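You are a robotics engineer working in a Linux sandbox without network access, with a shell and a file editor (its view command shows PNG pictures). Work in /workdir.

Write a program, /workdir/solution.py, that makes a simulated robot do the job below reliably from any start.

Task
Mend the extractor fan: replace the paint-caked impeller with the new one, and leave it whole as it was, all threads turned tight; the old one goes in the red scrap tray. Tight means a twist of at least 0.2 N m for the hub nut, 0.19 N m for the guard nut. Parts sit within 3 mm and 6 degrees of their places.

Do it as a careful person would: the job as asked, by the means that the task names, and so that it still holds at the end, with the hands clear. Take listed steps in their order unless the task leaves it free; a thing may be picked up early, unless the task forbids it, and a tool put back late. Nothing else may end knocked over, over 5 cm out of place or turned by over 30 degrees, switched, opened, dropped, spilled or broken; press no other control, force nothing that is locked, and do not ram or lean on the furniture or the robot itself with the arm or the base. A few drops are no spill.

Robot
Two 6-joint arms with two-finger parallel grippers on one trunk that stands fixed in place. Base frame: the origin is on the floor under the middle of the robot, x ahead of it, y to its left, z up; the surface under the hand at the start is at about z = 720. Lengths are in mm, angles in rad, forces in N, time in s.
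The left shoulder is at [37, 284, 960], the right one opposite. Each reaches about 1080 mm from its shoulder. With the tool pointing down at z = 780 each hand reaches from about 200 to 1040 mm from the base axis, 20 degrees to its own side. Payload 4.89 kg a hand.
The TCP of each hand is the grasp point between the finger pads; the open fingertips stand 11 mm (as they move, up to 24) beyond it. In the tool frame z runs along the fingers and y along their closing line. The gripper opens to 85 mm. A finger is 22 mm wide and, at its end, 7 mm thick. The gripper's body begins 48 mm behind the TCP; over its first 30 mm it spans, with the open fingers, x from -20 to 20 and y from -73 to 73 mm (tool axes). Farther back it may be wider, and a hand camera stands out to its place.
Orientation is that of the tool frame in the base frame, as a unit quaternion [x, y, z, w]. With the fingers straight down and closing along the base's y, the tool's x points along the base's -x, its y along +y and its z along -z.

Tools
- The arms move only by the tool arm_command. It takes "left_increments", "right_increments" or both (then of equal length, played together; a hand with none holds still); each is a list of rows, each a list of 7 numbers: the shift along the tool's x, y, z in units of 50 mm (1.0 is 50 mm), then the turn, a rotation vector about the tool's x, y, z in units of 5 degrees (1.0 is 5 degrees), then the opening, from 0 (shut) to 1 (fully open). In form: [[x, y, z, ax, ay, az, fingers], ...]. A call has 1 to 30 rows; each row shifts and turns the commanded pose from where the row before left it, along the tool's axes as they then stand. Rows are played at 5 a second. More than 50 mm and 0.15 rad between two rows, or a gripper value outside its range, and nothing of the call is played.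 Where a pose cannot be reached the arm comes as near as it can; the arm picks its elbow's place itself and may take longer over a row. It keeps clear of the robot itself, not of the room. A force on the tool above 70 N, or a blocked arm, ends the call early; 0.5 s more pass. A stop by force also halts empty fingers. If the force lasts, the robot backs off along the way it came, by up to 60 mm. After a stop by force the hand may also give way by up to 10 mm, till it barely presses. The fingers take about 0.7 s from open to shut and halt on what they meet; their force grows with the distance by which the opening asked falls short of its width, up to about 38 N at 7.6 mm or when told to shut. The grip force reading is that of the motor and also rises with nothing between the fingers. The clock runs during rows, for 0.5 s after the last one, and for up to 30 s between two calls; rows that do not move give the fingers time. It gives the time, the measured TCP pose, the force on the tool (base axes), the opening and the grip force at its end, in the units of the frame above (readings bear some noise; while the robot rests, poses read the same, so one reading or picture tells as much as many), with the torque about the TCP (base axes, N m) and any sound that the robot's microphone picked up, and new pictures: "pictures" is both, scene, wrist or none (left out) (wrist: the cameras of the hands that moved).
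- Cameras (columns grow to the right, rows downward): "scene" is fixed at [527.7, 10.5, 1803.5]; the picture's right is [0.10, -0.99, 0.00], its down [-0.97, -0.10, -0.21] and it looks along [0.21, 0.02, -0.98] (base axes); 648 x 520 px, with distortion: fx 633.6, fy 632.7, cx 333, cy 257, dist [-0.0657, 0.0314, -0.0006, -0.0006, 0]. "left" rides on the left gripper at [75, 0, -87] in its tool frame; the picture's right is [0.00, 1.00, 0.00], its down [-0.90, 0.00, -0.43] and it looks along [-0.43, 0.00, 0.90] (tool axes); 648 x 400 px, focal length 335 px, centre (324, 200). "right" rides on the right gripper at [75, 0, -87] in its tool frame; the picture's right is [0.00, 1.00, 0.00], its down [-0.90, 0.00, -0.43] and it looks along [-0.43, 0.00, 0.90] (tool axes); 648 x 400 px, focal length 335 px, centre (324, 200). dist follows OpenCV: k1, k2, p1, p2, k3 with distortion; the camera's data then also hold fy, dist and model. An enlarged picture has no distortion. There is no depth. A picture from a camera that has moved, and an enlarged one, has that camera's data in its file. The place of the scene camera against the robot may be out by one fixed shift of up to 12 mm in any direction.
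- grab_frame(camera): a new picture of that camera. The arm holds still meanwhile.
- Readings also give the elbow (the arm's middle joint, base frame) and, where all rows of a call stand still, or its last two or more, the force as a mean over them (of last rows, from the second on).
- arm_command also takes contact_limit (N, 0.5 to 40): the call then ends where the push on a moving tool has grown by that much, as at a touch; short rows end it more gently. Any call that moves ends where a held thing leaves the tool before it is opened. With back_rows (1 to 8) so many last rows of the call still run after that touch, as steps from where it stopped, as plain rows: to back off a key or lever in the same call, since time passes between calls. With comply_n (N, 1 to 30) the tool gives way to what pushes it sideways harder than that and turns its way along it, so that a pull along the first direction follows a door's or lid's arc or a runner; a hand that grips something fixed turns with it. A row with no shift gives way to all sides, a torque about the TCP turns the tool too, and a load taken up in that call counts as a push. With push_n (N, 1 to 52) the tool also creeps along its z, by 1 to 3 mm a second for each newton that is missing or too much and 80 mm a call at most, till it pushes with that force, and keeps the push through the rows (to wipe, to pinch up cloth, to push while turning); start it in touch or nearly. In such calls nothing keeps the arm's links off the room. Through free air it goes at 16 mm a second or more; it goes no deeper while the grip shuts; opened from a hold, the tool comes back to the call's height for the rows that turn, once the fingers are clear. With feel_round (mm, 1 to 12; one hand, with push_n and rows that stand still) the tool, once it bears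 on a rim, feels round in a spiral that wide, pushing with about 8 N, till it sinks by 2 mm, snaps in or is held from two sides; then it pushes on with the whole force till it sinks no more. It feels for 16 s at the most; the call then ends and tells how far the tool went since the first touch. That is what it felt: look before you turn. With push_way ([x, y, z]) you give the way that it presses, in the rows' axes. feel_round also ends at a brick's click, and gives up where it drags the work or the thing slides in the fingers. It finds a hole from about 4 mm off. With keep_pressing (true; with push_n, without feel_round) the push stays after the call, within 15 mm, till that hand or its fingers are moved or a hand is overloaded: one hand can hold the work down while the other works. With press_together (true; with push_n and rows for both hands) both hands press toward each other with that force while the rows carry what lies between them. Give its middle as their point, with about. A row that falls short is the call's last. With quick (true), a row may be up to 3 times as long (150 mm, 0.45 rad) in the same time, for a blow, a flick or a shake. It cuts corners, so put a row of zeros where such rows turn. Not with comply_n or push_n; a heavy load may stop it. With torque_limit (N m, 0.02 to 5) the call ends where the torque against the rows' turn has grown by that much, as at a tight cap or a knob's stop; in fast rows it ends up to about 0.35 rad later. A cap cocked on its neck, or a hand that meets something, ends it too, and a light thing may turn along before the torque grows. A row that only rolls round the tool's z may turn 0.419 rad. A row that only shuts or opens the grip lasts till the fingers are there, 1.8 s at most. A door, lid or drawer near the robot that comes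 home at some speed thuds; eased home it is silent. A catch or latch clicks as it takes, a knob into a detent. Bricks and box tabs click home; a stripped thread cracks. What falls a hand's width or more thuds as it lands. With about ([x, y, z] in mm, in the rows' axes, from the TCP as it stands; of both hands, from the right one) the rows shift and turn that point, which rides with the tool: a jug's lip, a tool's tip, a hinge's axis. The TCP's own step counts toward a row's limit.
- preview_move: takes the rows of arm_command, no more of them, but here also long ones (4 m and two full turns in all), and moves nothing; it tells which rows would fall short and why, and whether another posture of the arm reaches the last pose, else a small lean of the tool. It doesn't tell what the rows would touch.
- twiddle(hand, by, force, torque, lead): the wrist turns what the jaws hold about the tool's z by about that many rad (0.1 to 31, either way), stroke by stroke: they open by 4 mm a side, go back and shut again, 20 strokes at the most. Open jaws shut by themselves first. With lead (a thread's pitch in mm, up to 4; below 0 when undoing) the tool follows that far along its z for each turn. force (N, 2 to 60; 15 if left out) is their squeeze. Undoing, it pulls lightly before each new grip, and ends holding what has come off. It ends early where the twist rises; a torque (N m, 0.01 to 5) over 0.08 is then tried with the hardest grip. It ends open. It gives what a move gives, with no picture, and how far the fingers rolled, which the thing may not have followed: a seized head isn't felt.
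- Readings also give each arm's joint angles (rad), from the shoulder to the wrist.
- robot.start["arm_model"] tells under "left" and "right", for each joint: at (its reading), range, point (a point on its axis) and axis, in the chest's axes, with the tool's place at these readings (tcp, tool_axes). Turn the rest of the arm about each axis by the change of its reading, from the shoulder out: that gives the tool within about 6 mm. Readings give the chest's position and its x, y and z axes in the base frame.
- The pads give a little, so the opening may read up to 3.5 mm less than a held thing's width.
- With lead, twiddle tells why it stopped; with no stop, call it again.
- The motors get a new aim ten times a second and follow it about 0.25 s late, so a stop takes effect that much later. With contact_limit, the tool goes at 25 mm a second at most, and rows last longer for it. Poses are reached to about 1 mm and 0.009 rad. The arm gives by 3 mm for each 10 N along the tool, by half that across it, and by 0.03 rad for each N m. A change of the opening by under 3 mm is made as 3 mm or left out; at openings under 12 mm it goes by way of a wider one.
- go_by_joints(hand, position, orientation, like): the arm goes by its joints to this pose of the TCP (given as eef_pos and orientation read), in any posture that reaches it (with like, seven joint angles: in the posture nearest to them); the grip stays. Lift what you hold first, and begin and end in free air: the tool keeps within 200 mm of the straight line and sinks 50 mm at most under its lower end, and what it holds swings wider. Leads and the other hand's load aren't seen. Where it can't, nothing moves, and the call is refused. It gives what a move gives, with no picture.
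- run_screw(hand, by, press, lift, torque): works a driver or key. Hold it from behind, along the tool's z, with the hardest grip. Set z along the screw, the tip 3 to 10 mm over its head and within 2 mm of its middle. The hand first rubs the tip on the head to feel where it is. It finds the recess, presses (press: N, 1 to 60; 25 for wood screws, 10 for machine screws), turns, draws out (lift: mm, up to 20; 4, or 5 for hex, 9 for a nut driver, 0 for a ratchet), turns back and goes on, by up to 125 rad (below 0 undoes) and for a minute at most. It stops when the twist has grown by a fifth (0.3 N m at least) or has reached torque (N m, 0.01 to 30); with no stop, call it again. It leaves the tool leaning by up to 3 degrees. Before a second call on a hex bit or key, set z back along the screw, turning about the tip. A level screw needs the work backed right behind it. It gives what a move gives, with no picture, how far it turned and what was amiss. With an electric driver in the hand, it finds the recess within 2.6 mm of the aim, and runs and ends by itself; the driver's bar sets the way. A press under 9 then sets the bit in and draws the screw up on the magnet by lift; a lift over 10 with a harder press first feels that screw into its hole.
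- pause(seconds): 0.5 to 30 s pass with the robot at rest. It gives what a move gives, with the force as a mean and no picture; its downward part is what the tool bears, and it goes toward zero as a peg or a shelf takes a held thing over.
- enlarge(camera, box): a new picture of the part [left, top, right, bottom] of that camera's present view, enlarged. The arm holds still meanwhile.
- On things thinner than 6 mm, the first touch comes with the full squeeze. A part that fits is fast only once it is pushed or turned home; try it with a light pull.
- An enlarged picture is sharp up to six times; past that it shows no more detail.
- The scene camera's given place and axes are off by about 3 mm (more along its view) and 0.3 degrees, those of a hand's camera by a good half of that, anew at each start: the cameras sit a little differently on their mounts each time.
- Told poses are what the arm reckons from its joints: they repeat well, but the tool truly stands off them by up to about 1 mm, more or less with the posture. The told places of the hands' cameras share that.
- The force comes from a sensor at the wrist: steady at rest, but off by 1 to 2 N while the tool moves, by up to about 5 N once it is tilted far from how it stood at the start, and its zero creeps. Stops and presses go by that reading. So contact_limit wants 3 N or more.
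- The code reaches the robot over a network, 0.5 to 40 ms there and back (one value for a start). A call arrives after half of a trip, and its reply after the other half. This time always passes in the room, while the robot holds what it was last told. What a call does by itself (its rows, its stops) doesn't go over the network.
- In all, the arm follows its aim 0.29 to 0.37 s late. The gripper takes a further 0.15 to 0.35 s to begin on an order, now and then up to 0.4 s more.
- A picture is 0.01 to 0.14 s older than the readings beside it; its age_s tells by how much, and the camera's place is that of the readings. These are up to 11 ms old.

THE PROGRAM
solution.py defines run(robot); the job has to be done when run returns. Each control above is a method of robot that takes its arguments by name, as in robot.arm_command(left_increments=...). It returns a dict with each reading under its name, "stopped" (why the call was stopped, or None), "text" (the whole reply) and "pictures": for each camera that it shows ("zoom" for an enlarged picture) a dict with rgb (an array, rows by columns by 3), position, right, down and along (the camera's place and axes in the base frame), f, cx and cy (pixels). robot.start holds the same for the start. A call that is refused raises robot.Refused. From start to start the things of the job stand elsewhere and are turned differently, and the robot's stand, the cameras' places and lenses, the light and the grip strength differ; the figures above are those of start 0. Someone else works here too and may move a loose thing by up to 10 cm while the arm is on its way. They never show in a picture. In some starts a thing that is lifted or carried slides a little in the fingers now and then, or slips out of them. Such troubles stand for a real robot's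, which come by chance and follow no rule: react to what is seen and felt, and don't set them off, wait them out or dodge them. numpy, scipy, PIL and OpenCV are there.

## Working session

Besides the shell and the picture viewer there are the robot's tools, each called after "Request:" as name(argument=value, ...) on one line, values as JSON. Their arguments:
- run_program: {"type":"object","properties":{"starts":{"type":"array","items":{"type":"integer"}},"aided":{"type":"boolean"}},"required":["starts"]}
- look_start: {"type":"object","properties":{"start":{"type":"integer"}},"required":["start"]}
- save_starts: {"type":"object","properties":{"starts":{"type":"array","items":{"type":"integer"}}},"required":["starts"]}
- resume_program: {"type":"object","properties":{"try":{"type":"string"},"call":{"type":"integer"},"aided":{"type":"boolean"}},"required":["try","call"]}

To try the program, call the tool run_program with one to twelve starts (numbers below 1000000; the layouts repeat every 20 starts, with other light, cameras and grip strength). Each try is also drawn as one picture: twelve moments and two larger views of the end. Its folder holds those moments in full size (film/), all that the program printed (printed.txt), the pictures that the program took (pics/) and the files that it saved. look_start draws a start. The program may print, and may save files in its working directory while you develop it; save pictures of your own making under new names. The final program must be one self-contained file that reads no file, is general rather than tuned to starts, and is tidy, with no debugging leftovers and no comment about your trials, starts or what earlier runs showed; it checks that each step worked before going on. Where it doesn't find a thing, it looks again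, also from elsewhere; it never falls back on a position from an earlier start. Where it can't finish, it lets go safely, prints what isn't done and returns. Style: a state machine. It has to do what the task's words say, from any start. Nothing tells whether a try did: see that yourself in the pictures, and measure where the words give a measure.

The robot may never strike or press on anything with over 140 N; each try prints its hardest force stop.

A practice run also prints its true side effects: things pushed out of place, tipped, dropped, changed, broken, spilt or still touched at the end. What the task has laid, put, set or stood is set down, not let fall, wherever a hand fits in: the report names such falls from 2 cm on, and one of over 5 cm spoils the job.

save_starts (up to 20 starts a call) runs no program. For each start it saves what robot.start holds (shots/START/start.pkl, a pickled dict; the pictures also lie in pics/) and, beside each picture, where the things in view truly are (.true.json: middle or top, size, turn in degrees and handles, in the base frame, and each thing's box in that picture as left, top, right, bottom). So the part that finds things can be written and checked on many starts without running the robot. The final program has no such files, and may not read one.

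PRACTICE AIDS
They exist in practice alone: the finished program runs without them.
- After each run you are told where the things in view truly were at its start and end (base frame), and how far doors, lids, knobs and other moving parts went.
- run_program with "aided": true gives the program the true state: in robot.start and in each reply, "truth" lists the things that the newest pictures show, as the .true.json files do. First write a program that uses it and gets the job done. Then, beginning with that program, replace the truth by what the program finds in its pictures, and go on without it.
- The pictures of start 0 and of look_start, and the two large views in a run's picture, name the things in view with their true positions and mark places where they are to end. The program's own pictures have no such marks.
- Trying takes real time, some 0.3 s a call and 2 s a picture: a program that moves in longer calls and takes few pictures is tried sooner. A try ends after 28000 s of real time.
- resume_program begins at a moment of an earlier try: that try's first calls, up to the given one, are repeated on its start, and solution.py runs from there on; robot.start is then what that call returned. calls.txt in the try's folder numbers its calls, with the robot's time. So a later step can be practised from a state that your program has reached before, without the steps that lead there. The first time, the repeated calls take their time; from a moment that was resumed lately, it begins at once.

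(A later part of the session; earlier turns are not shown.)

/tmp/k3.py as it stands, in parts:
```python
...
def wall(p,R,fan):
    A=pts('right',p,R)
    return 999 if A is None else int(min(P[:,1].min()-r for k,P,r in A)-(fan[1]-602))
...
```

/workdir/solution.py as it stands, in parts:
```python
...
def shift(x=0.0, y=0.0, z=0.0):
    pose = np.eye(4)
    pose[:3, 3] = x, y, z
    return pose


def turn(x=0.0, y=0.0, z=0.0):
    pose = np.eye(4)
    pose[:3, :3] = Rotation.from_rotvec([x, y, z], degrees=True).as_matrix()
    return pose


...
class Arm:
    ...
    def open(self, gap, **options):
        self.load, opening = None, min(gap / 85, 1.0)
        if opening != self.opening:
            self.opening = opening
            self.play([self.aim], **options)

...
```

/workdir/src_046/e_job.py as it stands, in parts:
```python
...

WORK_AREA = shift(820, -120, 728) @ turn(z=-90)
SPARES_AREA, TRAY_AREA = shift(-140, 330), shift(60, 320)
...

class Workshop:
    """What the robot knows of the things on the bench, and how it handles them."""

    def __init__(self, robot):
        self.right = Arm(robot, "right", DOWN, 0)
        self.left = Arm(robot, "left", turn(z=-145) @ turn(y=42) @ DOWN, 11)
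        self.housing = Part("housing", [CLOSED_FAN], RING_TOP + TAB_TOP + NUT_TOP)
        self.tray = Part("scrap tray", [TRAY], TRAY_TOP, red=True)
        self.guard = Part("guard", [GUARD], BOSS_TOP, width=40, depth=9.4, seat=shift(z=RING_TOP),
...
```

View /tmp/a.png

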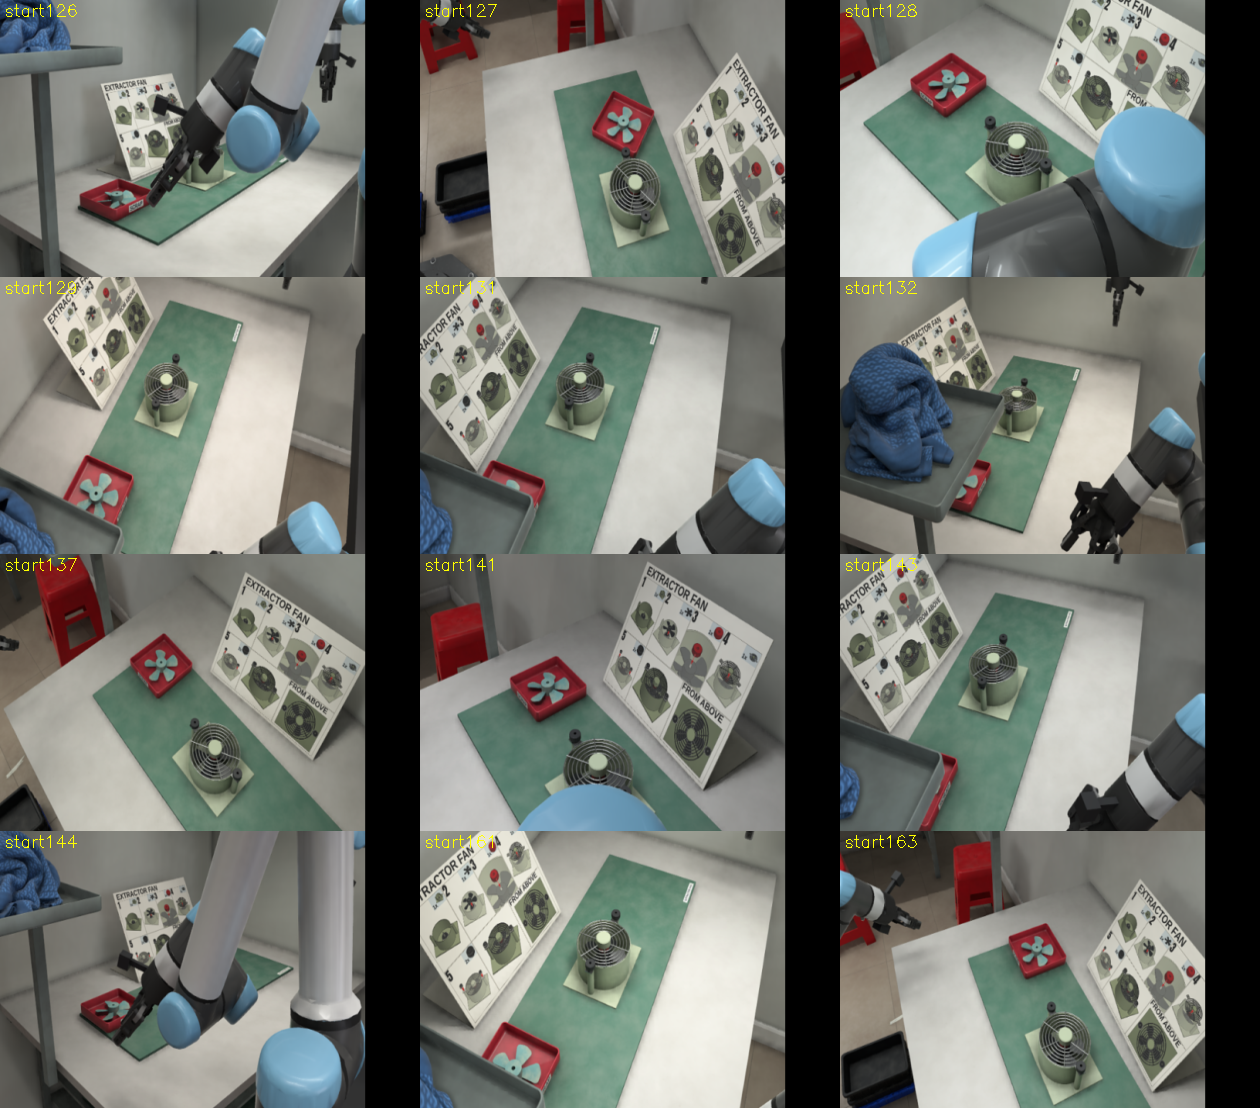

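```bash
cd /workdir && python3 - <<'E'
from edit import edit
s=open('src/e_job.py').read()
a=s.index("WORK_AREA = "); b=s.index("class Workshop:")
s=s[:a]+'''# Where looking begins: for the fan from the robot, for the other things from the fan.
WORK_AREA = shift(820, -120, 728) @ turn(z=-90)
SPARES_AREA, TRAY_AREA = shift(-140, 330), shift(60, 320)
LOOKOUTS = [(0, 0), (-40, 40), (0, -130), (0, 130), (-130, 0), (110, 0), (-130, -150), (-130, 150)]
BACKDROP = 190.0        # What shows farther behind the fan is a picture on the leaflet.

# How a fallen impeller may lean: on the housing, in it, or on the tray's rim.
LEANING = [shift(z=height) @ turn(z=way) @ turn(y=lean)
           for height, lean, ways in ((45, 45, (150, 180, 210)), (55, 22, range(0, 360, 45)),
                                      (22, 22, range(0, 360, 45))) for way in ways]

# The room that the hands have.
LEFT_HOME = shift(490, 420, 900)        # from the robot
RIGHT_HOME = shift(-300, -400, 220)     # from the fan
VIEWING_ROOM = {"left": [(-330, -30, 0), (-100, 350, 175)],     # corners, from the fan
                "right": [(-480, -400, 0), (100, 180, 400)]}
REACH = 860.0
WALL_BOUND = -435.0     # Farther right of the fan the right forearm would meet the wall.
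SIDE_BOUND = 150.0      # Farther left of the robot the right hand would meet the waiting left one.
LEFT_SWAY = 20.0        # Farther off its stance the left forearm would meet shelf or bench.
HAND_RADIUS, HAND_DEPTH, CLEARANCE, STAND_OFF = 85.0, 25.0, 10.0, 55.0

PROBES = [(0, 0), (1.2, 0), (-1.2, 0), (0, 1.2), (0, -1.2), (0, 0)]     # round a stud or shaft
PITCH = 1.0
BEARING, TIGHT = 0.12, 0.33     # N m
ATTEMPTS = 10


'''+s[b:]
open('src/e_job.py','w').write(s)
E
./build.sh final && python3 unused.py && grep -n "open(\|pickle\|DROPTEST\|truth" solution.py | grep -v "arm.open\|self.open\|def open" ; wc -l solution.py; md5sum solution.py; cp solution.py final_047.py; ls -d runs/*start1[3-9][0-9] | sed 's/.*start//' | sort -n | uniq | tr '\n' ' '
```

```text
unused: ['UPSIDE_DOWN', '_']
undefined: ['reason']
long: []
1192 solution.py
421208949816c13aaff3ca5386749fe6  solution.py
131 132 137 141 143 144 161 163 
```

Request:
run_program(starts=[170,171,172,173,174,175,176,177,178,179,180,181])

```text
start 170: the program ran to its end; ended at 1118 s after 699 calls; force stops 0; side effects: none; picture: runs/047_start170/film.png
truly, at the start (base frame, mm): new impeller middle [599.0, 243.0, 738.0], turned -130.0 degrees; fan guard middle [775.0, -145.0, 811.0], turned -90.0 degrees; hub nut middle [775.0, -145.0, 788.0], turned -90.0 degrees; guard nut middle [775.0, -59.0, 813.0], turned -90.0 degrees; guard nut middle [775.0, -231.0, 813.0], turned -90.0 degrees; paint-caked impeller middle [775.0, -148.0, 768.0], turned -90.0 degrees; fan scrap top [853.0, 201.0, 732.0], turned -90.0 degrees; fan housing middle [775.0, -145.0, 770.0], turned -90.0 degrees; extractor fan board middle [775.0, -145.0, 724.0], turned -90.0 degrees; red scrap tray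 middle [853.0, 201.0, 743.0], turned -90.0 degrees
truly, at the end (base frame, mm): new impeller middle [775.0, -148.0, 768.0], turned -90.0 degrees; fan guard middle [775.0, -145.0, 811.0], turned -90.0 degrees; hub nut middle [775.0, -145.0, 788.0], turned -175.0 degrees; guard nut middle [775.0, -59.0, 813.0], turned -177.0 degrees; guard nut middle [775.0, -231.0, 813.0], turned 172.0 degrees; paint-caked impeller middle [854.0, 198.0, 744.0], turned -89.0 degrees; fan scrap top [853.0, 201.0, 732.0], turned -90.0 degrees
The hub nut is tightened to 0.36 N m.
The first guard nut is tightened to 0.36 N m.
The second guard nut is tightened to 0.35 N m.
The fan is mended.

start 171: the program ran to its end; ended at 1115 s after 704 calls; force stops 0; side effects: none; picture: runs/047_start171/film.png
truly, at the start (base frame, mm): new impeller middle [614.0, 248.0, 740.0], turned -117.0 degrees; fan guard middle [775.0, -95.0, 811.0], turned -90.0 degrees; hub nut middle [775.0, -95.0, 788.0], turned -90.0 degrees; guard nut middle [775.0, -9.0, 813.0], turned -90.0 degrees; guard nut middle [775.0, -181.0, 813.0], turned -90.0 degrees; paint-caked impeller middle [775.0, -98.0, 768.0], turned -90.0 degrees; fan scrap top [853.0, 251.0, 732.0], turned -90.0 degrees; fan housing middle [775.0, -95.0, 770.0], turned -90.0 degrees; extractor fan board middle [775.0, -95.0, 724.0], turned -90.0 degrees; red scrap tray middle [853.0, 251.0, 743.0], turned -90.0 degrees
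truly, at the end (base frame, mm): new impeller middle [774.0, -99.0, 768.0], turned -90.0 degrees; fan guard middle [775.0, -96.0, 811.0], turned -90.0 degrees; hub nut middle [775.0, -95.0, 788.0], turned -174.0 degrees; guard nut middle [775.0, -9.0, 813.0], turned -177.0 degrees; guard nut middle [774.0, -181.0, 813.0], turned 176.0 degrees; paint-caked impeller middle [853.0, 247.0, 744.0], turned -90.0 degrees; fan scrap top [853.0, 251.0, 732.0], turned -90.0 degrees; red scrap tray middle [853.0, 251.0, 743.0], turned -90.0 degrees
The hub nut is tightened to 0.38 N m.
The first guard nut is tightened to 0.43 N m.
The second guard nut is tightened to 0.41 N m.
The fan is mended.

start 172: the program ran to its end; ended at 586 s after 348 calls; force stops 0; side effects: none; picture: runs/047_start172/film.png
truly, at the start (base frame, mm): new impeller middle [729.0, 241.0, 739.0], turned 10.0 degrees; fan guard middle [825.0, -195.0, 811.0], turned -90.0 degrees; hub nut middle [825.0, -195.0, 788.0], turned -90.0 degrees; guard nut middle [825.0, -109.0, 813.0], turned -90.0 degrees; guard nut middle [825.0, -281.0, 813.0], turned -90.0 degrees; paint-caked impeller middle [825.0, -198.0, 768.0], turned -90.0 degrees; fan scrap top [903.0, 151.0, 732.0], turned -90.0 degrees; red scrap tray middle [903.0, 151.0, 743.0], turned -90.0 degrees; fan housing middle [825.0, -195.0, 770.0], turned -90.0 degrees; extractor fan board middle [825.0, -195.0, 724.0], turned -90.0 degrees
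truly, at the end (base frame, mm): new impeller middle [729.0, 241.0, 739.0], turned 10.0 degrees; fan guard middle [825.0, -195.0, 811.0], turned -90.0 degrees; guard nut middle [555.0, -411.0, 728.0], turned 135.0 degrees; guard nut middle [560.0, -525.0, 728.0], turned 66.0 degrees; fan scrap top [903.0, 151.0, 732.0], turned -90.0 degrees
While trying to take off the second guard nut: the second guard nut slipped out of the fingers.
While trying to take off the second guard nut: the second guard nut slipped out of the fingers.
While trying to take off the second guard nut: the right arm fell short of its goal.
While trying to take off the second guard nut: the right arm fell short of its goal.
While trying to take off the second guard nut: the right arm fell short of its goal.
While trying to take off the second guard nut: the right arm fell short of its goal.
While trying to take off the second guard nut: the right arm fell short of its goal.
While trying to take off the second guard nut: the right arm fell short of its goal.
While trying to take off the second guard nut: the right arm fell short of its goal.
While trying to take off the second guard nut: the right arm fell short of its goal.
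Not done: take off the second guard nut, take off the guard, take off the hub nut, take off the old impeller, put the old impeller in the scrap tray, fetch the new impeller, put on the new impeller, tighten the hub nut, put on the guard, tighten the first guard nut, tighten the second guard nut.

start 173: the program ran to its end; ended at 1131 s after 693 calls; force stops 0; side effects: none; picture: runs/047_start173/film.png
truly, at the start (base frame, mm): new impeller middle [689.0, 272.0, 740.0], turned -13.0 degrees; fan guard middle [825.0, -145.0, 811.0], turned -90.0 degrees; guard nut middle [825.0, -59.0, 813.0], turned -90.0 degrees; guard nut middle [825.0, -231.0, 813.0], turned -90.0 degrees; paint-caked impeller middle [825.0, -148.0, 768.0], turned -90.0 degrees; fan scrap top [903.0, 201.0, 732.0], turned -90.0 degrees; red scrap tray middle [903.0, 201.0, 743.0], turned -90.0 degrees; fan housing middle [825.0, -145.0, 770.0], turned -90.0 degrees
truly, at the end (base frame, mm): new impeller middle [828.0, -146.0, 768.0], turned -18.0 degrees; fan guard middle [825.0, -145.0, 811.0], turned -90.0 degrees; guard nut middle [825.0, -59.0, 813.0], turned 167.0 degrees; guard nut middle [825.0, -231.0, 813.0], turned 173.0 degrees; paint-caked impeller middle [903.0, 198.0, 744.0], turned -90.0 degrees; fan scrap top [903.0, 201.0, 732.0], turned -90.0 degrees
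The hub nut is tightened to 0.35 N m.
The first guard nut is tightened to 0.37 N m.
The second guard nut is tightened to 0.35 N m.
The fan is mended.

start 174: the program ran to its end; ended at 1149 s after 702 calls; force stops 0; side effects: none; picture: runs/047_start174/film.png
truly, at the start (base frame, mm): new impeller middle [646.0, 202.0, 738.0], turned -51.0 degrees; fan guard middle [825.0, -95.0, 811.0], turned -90.0 degrees; hub nut middle [825.0, -95.0, 788.0], turned -90.0 degrees; guard nut middle [825.0, -9.0, 813.0], turned -90.0 degrees; guard nut middle [825.0, -181.0, 813.0], turned -90.0 degrees; paint-caked impeller middle [825.0, -98.0, 768.0], turned -90.0 degrees; fan scrap top [903.0, 251.0, 732.0], turned -90.0 degrees; red scrap tray middle [903.0, 251.0, 743.0], turned -90.0 degrees; fan housing middle [825.0, -95.0, 770.0], turned -90.0 degrees
truly, at the end (base frame, mm): new impeller middle [828.0, -96.0, 768.0], turned -18.0 degrees; fan guard middle [825.0, -95.0, 811.0], turned -90.0 degrees; hub nut middle [825.0, -95.0, 788.0], turned -175.0 degrees; guard nut middle [825.0, -9.0, 813.0], turned -176.0 degrees; guard nut middle [825.0, -181.0, 813.0], turned 177.0 degrees; paint-caked impeller middle [903.0, 248.0, 744.0], turned -89.0 degrees; fan scrap top [903.0, 251.0, 732.0], turned -90.0 degrees
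The hub nut is tightened to 0.41 N m.
The first guard nut is tightened to 0.39 N m.
The second guard nut is tightened to 0.35 N m.
The fan is mended.

start 175: the program ran to its end; ended at 1130 s after 698 calls; force stops 0; side effects: none; picture: runs/047_start175/film.png
truly, at the start (base frame, mm): new impeller middle [702.0, 300.0, 740.0], turned -99.0 degrees; fan guard middle [825.0, -95.0, 811.0], turned -90.0 degrees; hub nut middle [825.0, -95.0, 788.0], turned -90.0 degrees; guard nut middle [825.0, -9.0, 813.0], turned -90.0 degrees; guard nut middle [825.0, -181.0, 813.0], turned -90.0 degrees; paint-caked impeller middle [825.0, -98.0, 768.0], turned -90.0 degrees; fan scrap top [903.0, 251.0, 732.0], turned -90.0 degrees; fan housing middle [825.0, -95.0, 770.0], turned -90.0 degrees
truly, at the end (base frame, mm): new impeller middle [824.0, -98.0, 768.0], turned -90.0 degrees; fan guard middle [825.0, -95.0, 811.0], turned -90.0 degrees; guard nut middle [825.0, -9.0, 813.0], turned -177.0 degrees; guard nut middle [824.0, -181.0, 813.0], turned 176.0 degrees; paint-caked impeller middle [903.0, 247.0, 744.0], turned -90.0 degrees; fan scrap top [903.0, 251.0, 732.0], turned -90.0 degrees
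The hub nut is tightened to 0.35 N m.
The first guard nut is tightened to 0.37 N m.
The second guard nut is tightened to 0.39 N m.
The fan is mended.

start 176: the program ran to its end; ended at 1168 s after 741 calls; force stops 0; side effects: none; picture: runs/047_start176/film.png
truly, at the start (base frame, mm): new impeller middle [722.0, 247.0, 740.0], turned -17.0 degrees; fan guard middle [825.0, -145.0, 811.0], turned -90.0 degrees; hub nut middle [825.0, -145.0, 788.0], turned -90.0 degrees; guard nut middle [825.0, -59.0, 813.0], turned -90.0 degrees; guard nut middle [825.0, -231.0, 813.0], turned -90.0 degrees; paint-caked impeller middle [825.0, -148.0, 768.0], turned -90.0 degrees; fan scrap top [903.0, 201.0, 732.0], turned -90.0 degrees; fan housing middle [825.0, -145.0, 770.0], turned -90.0 degrees; extractor fan board middle [825.0, -145.0, 724.0], turned -90.0 degrees; red scrap tray middle [903.0, 201.0, 743.0], turned -90.0 degrees
truly, at the end (base frame, mm): new impeller middle [828.0, -146.0, 768.0], turned -18.0 degrees; fan guard middle [825.0, -145.0, 811.0], turned -90.0 degrees; hub nut middle [825.0, -145.0, 788.0], turned 179.0 degrees; guard nut middle [825.0, -59.0, 813.0], turned -180.0 degrees; guard nut middle [825.0, -231.0, 813.0], turned 167.0 degrees; paint-caked impeller middle [903.0, 197.0, 744.0], turned -90.0 degrees; fan scrap top [903.0, 201.0, 732.0], turned -90.0 degrees
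While trying to put on the new impeller: the new impeller does not sit right.
The hub nut is tightened to 0.42 N m.
The first guard nut is tightened to 0.38 N m.
The second guard nut is tightened to 0.40 N m.
The fan is mended.

start 177: the program ran to its end; ended at 1123 s after 703 calls; force stops 0; side effects: none; picture: runs/047_start177/film.png
truly, at the start (base frame, mm): new impeller middle [695.0, 90.0, 740.0], turned 159.0 degrees; fan guard middle [825.0, -195.0, 811.0], turned -90.0 degrees; hub nut middle [825.0, -195.0, 788.0], turned -90.0 degrees; guard nut middle [825.0, -109.0, 813.0], turned -90.0 degrees; guard nut middle [825.0, -281.0, 813.0], turned -90.0 degrees; paint-caked impeller middle [825.0, -198.0, 768.0], turned -90.0 degrees; fan scrap top [903.0, 151.0, 732.0], turned -90.0 degrees; fan housing middle [825.0, -195.0, 770.0], turned -90.0 degrees
truly, at the end (base frame, mm): new impeller middle [823.0, -192.0, 768.0], turned 126.0 degrees; fan guard middle [825.0, -195.0, 811.0], turned -90.0 degrees; hub nut middle [825.0, -195.0, 788.0], turned 176.0 degrees; guard nut middle [825.0, -109.0, 813.0], turned 179.0 degrees; guard nut middle [825.0, -281.0, 813.0], turned 167.0 degrees; paint-caked impeller middle [903.0, 147.0, 744.0], turned -90.0 degrees; fan scrap top [903.0, 151.0, 732.0], turned -90.0 degrees
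The hub nut is tightened to 0.41 N m.
The first guard nut is tightened to 0.35 N m.
The second guard nut is tightened to 0.38 N m.
The fan is mended.

start 178: the program ran to its end; ended at 1115 s after 696 calls; force stops 0; side effects: none; picture: runs/047_start178/film.png
truly, at the start (base frame, mm): new impeller middle [601.0, 230.0, 738.0], turned 93.0 degrees; fan guard middle [775.0, -145.0, 811.0], turned -90.0 degrees; hub nut middle [775.0, -145.0, 788.0], turned -90.0 degrees; guard nut middle [775.0, -59.0, 813.0], turned -90.0 degrees; guard nut middle [775.0, -231.0, 813.0], turned -90.0 degrees; paint-caked impeller middle [775.0, -148.0, 768.0], turned -90.0 degrees; fan scrap top [853.0, 201.0, 732.0], turned -90.0 degrees; red scrap tray middle [853.0, 201.0, 743.0], turned -90.0 degrees; fan housing middle [775.0, -145.0, 770.0], turned -90.0 degrees; extractor fan board middle [775.0, -145.0, 724.0], turned -90.0 degrees
truly, at the end (base frame, mm): new impeller middle [773.0, -142.0, 768.0], turned 126.0 degrees; fan guard middle [774.0, -145.0, 811.0], turned -90.0 degrees; guard nut middle [775.0, -59.0, 813.0], turned 179.0 degrees; guard nut middle [775.0, -231.0, 813.0], turned 172.0 degrees; paint-caked impeller middle [853.0, 198.0, 744.0], turned -90.0 degrees; fan scrap top [853.0, 201.0, 732.0], turned -90.0 degrees
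The hub nut is tightened to 0.39 N m.
The first guard nut is tightened to 0.40 N m.
The second guard nut is tightened to 0.40 N m.
The fan is mended.

start 179: the program ran to its end; ended at 1113 s after 694 calls; force stops 0; side effects: none; picture: runs/047_start179/film.png
truly, at the start (base frame, mm): new impeller middle [672.0, 168.0, 740.0], turned 104.0 degrees; fan guard middle [775.0, -145.0, 811.0], turned -90.0 degrees; hub nut middle [775.0, -145.0, 788.0], turned -90.0 degrees; guard nut middle [775.0, -59.0, 813.0], turned -90.0 degrees; guard nut middle [775.0, -231.0, 813.0], turned -90.0 degrees; paint-caked impeller middle [775.0, -148.0, 768.0], turned -90.0 degrees; fan scrap top [853.0, 201.0, 732.0], turned -90.0 degrees; fan housing middle [775.0, -145.0, 770.0], turned -90.0 degrees; extractor fan board middle [775.0, -145.0, 724.0], turned -90.0 degrees
truly, at the end (base frame, mm): new impeller middle [773.0, -142.0, 768.0], turned 126.0 degrees; fan guard middle [775.0, -145.0, 811.0], turned -90.0 degrees; hub nut middle [775.0, -145.0, 788.0], turned -159.0 degrees; guard nut middle [775.0, -59.0, 813.0], turned -175.0 degrees; guard nut middle [775.0, -231.0, 813.0], turned 173.0 degrees; paint-caked impeller middle [853.0, 197.0, 744.0], turned -90.0 degrees; fan scrap top [853.0, 201.0, 732.0], turned -90.0 degrees
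The hub nut is tightened to 0.36 N m.
The first guard nut is tightened to 0.33 N m.
The second guard nut is tightened to 0.35 N m.
The fan is mended.

start 180: the program ran to its end; ended at 1268 s after 809 calls; force stops 0; side effects: none; picture: runs/047_start180/film.png
truly, at the start (base frame, mm): new impeller middle [703.0, 179.0, 740.0], turned 105.0 degrees; fan guard middle [825.0, -95.0, 811.0], turned -90.0 degrees; hub nut middle [825.0, -95.0, 788.0], turned -90.0 degrees; guard nut middle [825.0, -9.0, 813.0], turned -90.0 degrees; guard nut middle [825.0, -181.0, 813.0], turned -90.0 degrees; paint-caked impeller middle [825.0, -98.0, 768.0], turned -90.0 degrees; fan scrap top [903.0, 251.0, 732.0], turned -90.0 degrees; fan housing middle [825.0, -95.0, 770.0], turned -90.0 degrees; extractor fan board middle [825.0, -95.0, 724.0], turned -90.0 degrees; red scrap tray middle [903.0, 251.0, 743.0], turned -90.0 degrees
truly, at the end (base frame, mm): new impeller middle [823.0, -93.0, 768.0], turned 126.0 degrees; fan guard middle [825.0, -96.0, 811.0], turned -90.0 degrees; guard nut middle [825.0, -9.0, 813.0], turned -139.0 degrees; guard nut middle [825.0, -181.0, 813.0], turned 158.0 degrees; paint-caked impeller middle [905.0, 248.0, 744.0], turned -85.0 degrees; fan scrap top [903.0, 251.0, 732.0], turned -90.0 degrees
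While trying to take off the hub nut: the hub nut slipped out of the fingers.
The hub nut is tightened to 0.38 N m.
While trying to put on the guard: the guard slipped out of the fingers.
The first guard nut is tightened to 0.36 N m.
While trying to tighten the second guard nut: the second guard nut slipped out of the fingers.
The second guard nut is tightened to 0.38 N m.
The fan is mended.

start 181: the program ran to its end; ended at 1164 s after 731 calls; force stops 0; side effects: none; picture: runs/047_start181/film.png
truly, at the start (base frame, mm): new impeller middle [708.0, 250.0, 740.0], turned -173.0 degrees; fan guard middle [825.0, -45.0, 811.0], turned -90.0 degrees; hub nut middle [825.0, -45.0, 788.0], turned -90.0 degrees; guard nut middle [825.0, 41.0, 813.0], turned -90.0 degrees; guard nut middle [825.0, -131.0, 813.0], turned -90.0 degrees; paint-caked impeller middle [825.0, -48.0, 768.0], turned -90.0 degrees; fan scrap top [903.0, 301.0, 732.0], turned -90.0 degrees; fan housing middle [825.0, -45.0, 770.0], turned -90.0 degrees
truly, at the end (base frame, mm): new impeller middle [821.0, -46.0, 768.0], turned -162.0 degrees; fan guard middle [824.0, -45.0, 811.0], turned -90.0 degrees; guard nut middle [825.0, 41.0, 813.0], turned -177.0 degrees; guard nut middle [825.0, -131.0, 813.0], turned -177.0 degrees; paint-caked impeller middle [903.0, 296.0, 744.0], turned -90.0 degrees; fan scrap top [903.0, 301.0, 732.0], turned -90.0 degrees
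The hub nut is tightened to 0.46 N m.
While trying to tighten the first guard nut: the fingers did not get round the first guard nut.
The first guard nut is tightened to 0.45 N m.
The second guard nut is tightened to 0.35 N m.
The fan is mended.
```

```bash
cd /workdir && ls && wc -l src/*.py && cat build.sh && cat runs/047_start172/printed.txt && tail -60 runs/047_start172/calls.txt
```

```text
__pycache__
build.sh
dev2.py
devlib.py
drift.py
drops.py
e1.py
e10.py
e2.py
e3.py
e4.py
e5.py
e6.py
e7.py
e8.py
e9.py
edit.py
exp
final_028.py
final_047.py
idstat.py
k2.py
k3.py
kin.py
mk.sh
mont.py
my
ortho.py
pics
runs
shots
solution.py
src
src_022
src_027
src_037
src_041
src_043
src_046
start0
survey.py
t1.py
t2.py
t3.py
t4.py
thr.py
tri.py
unused.py
vt.py
   85 src/a_geometry.py
  132 src/b_shapes.py
  229 src/c_vision.py
  182 src/d_arm.py
  564 src/e_job.py
  142 src/z_dev.py
 1334 total
#!/bin/bash
# ./build.sh final | dev [extra python line]
cd /workdir
cat src/a_*.py src/b_*.py src/c_*.py src/d_*.py src/e_*.py > solution.py
if [ "$1" = dev ]; then cat src/z_dev.py >> solution.py; echo "$2" >> solution.py; fi
python3 -m py_compile solution.py && python3 -m pyflakes solution.py 2>/dev/null | head
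While trying to take off the second guard nut: the second guard nut slipped out of the fingers.
While trying to take off the second guard nut: the second guard nut slipped out of the fingers.
While trying to take off the second guard nut: the right arm fell short of its goal.
While trying to take off the second guard nut: the right arm fell short of its goal.
While trying to take off the second guard nut: the right arm fell short of its goal.
While trying to take off the second guard nut: the right arm fell short of its goal.
While trying to take off the second guard nut: the right arm fell short of its goal.
While trying to take off the second guard nut: the right arm fell short of its goal.
While trying to take off the second guard nut: the right arm fell short of its goal.
While trying to take off the second guard nut: the right arm fell short of its goal.
Not done: take off the second guard nut, take off the guard, take off the hub nut, take off the old impeller, put the old impeller in the scrap tray, fetch the new impeller, put on the new impeller, tighten the hub nut, put on the guard, tighten the first guard nut, tighten the second guard nut.
289 487.4 s arm_command
290 490.1 s arm_command
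291 491.6 s arm_command
292 495.2 s arm_command
293 496.5 s arm_command
294 497.5 s pause
295 497.6 s grab_frame
296 498.8 s arm_command
297 502.5 s arm_command
298 503.5 s arm_command
299 504.8 s arm_command
300 505.6 s arm_command
301 508.3 s arm_command
302 509.8 s arm_command
303 513.4 s arm_command
304 514.7 s arm_command
305 515.7 s pause
306 515.7 s grab_frame
307 517.0 s arm_command
308 520.6 s arm_command
309 521.7 s arm_command
310 522.9 s arm_command
311 523.8 s arm_command
312 526.4 s arm_command
313 527.9 s arm_command
314 531.5 s arm_command
315 532.8 s arm_command
316 533.8 s pause
317 533.9 s grab_frame
318 535.1 s arm_command
319 538.6 s arm_command
320 539.7 s arm_command
321 540.9 s arm_command
322 541.8 s arm_command
323 544.4 s arm_command
324 545.9 s arm_command
325 549.5 s arm_command
326 550.8 s arm_command
327 551.8 s pause
328 551.8 s grab_frame
329 553.1 s arm_command
330 556.7 s arm_command
331 557.7 s arm_command
332 559.0 s arm_command
333 559.8 s arm_command
334 562.5 s arm_command
335 563.9 s arm_command
336 567.6 s arm_command
337 568.9 s arm_command
338 569.9 s pause
339 569.9 s grab_frame
340 571.2 s arm_command
341 574.9 s arm_command
342 575.9 s arm_command
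343 577.2 s arm_command
344 578.0 s arm_command
345 580.7 s arm_command
346 582.1 s arm_command
347 584.6 s arm_command
348 585.8 s arm_command
```

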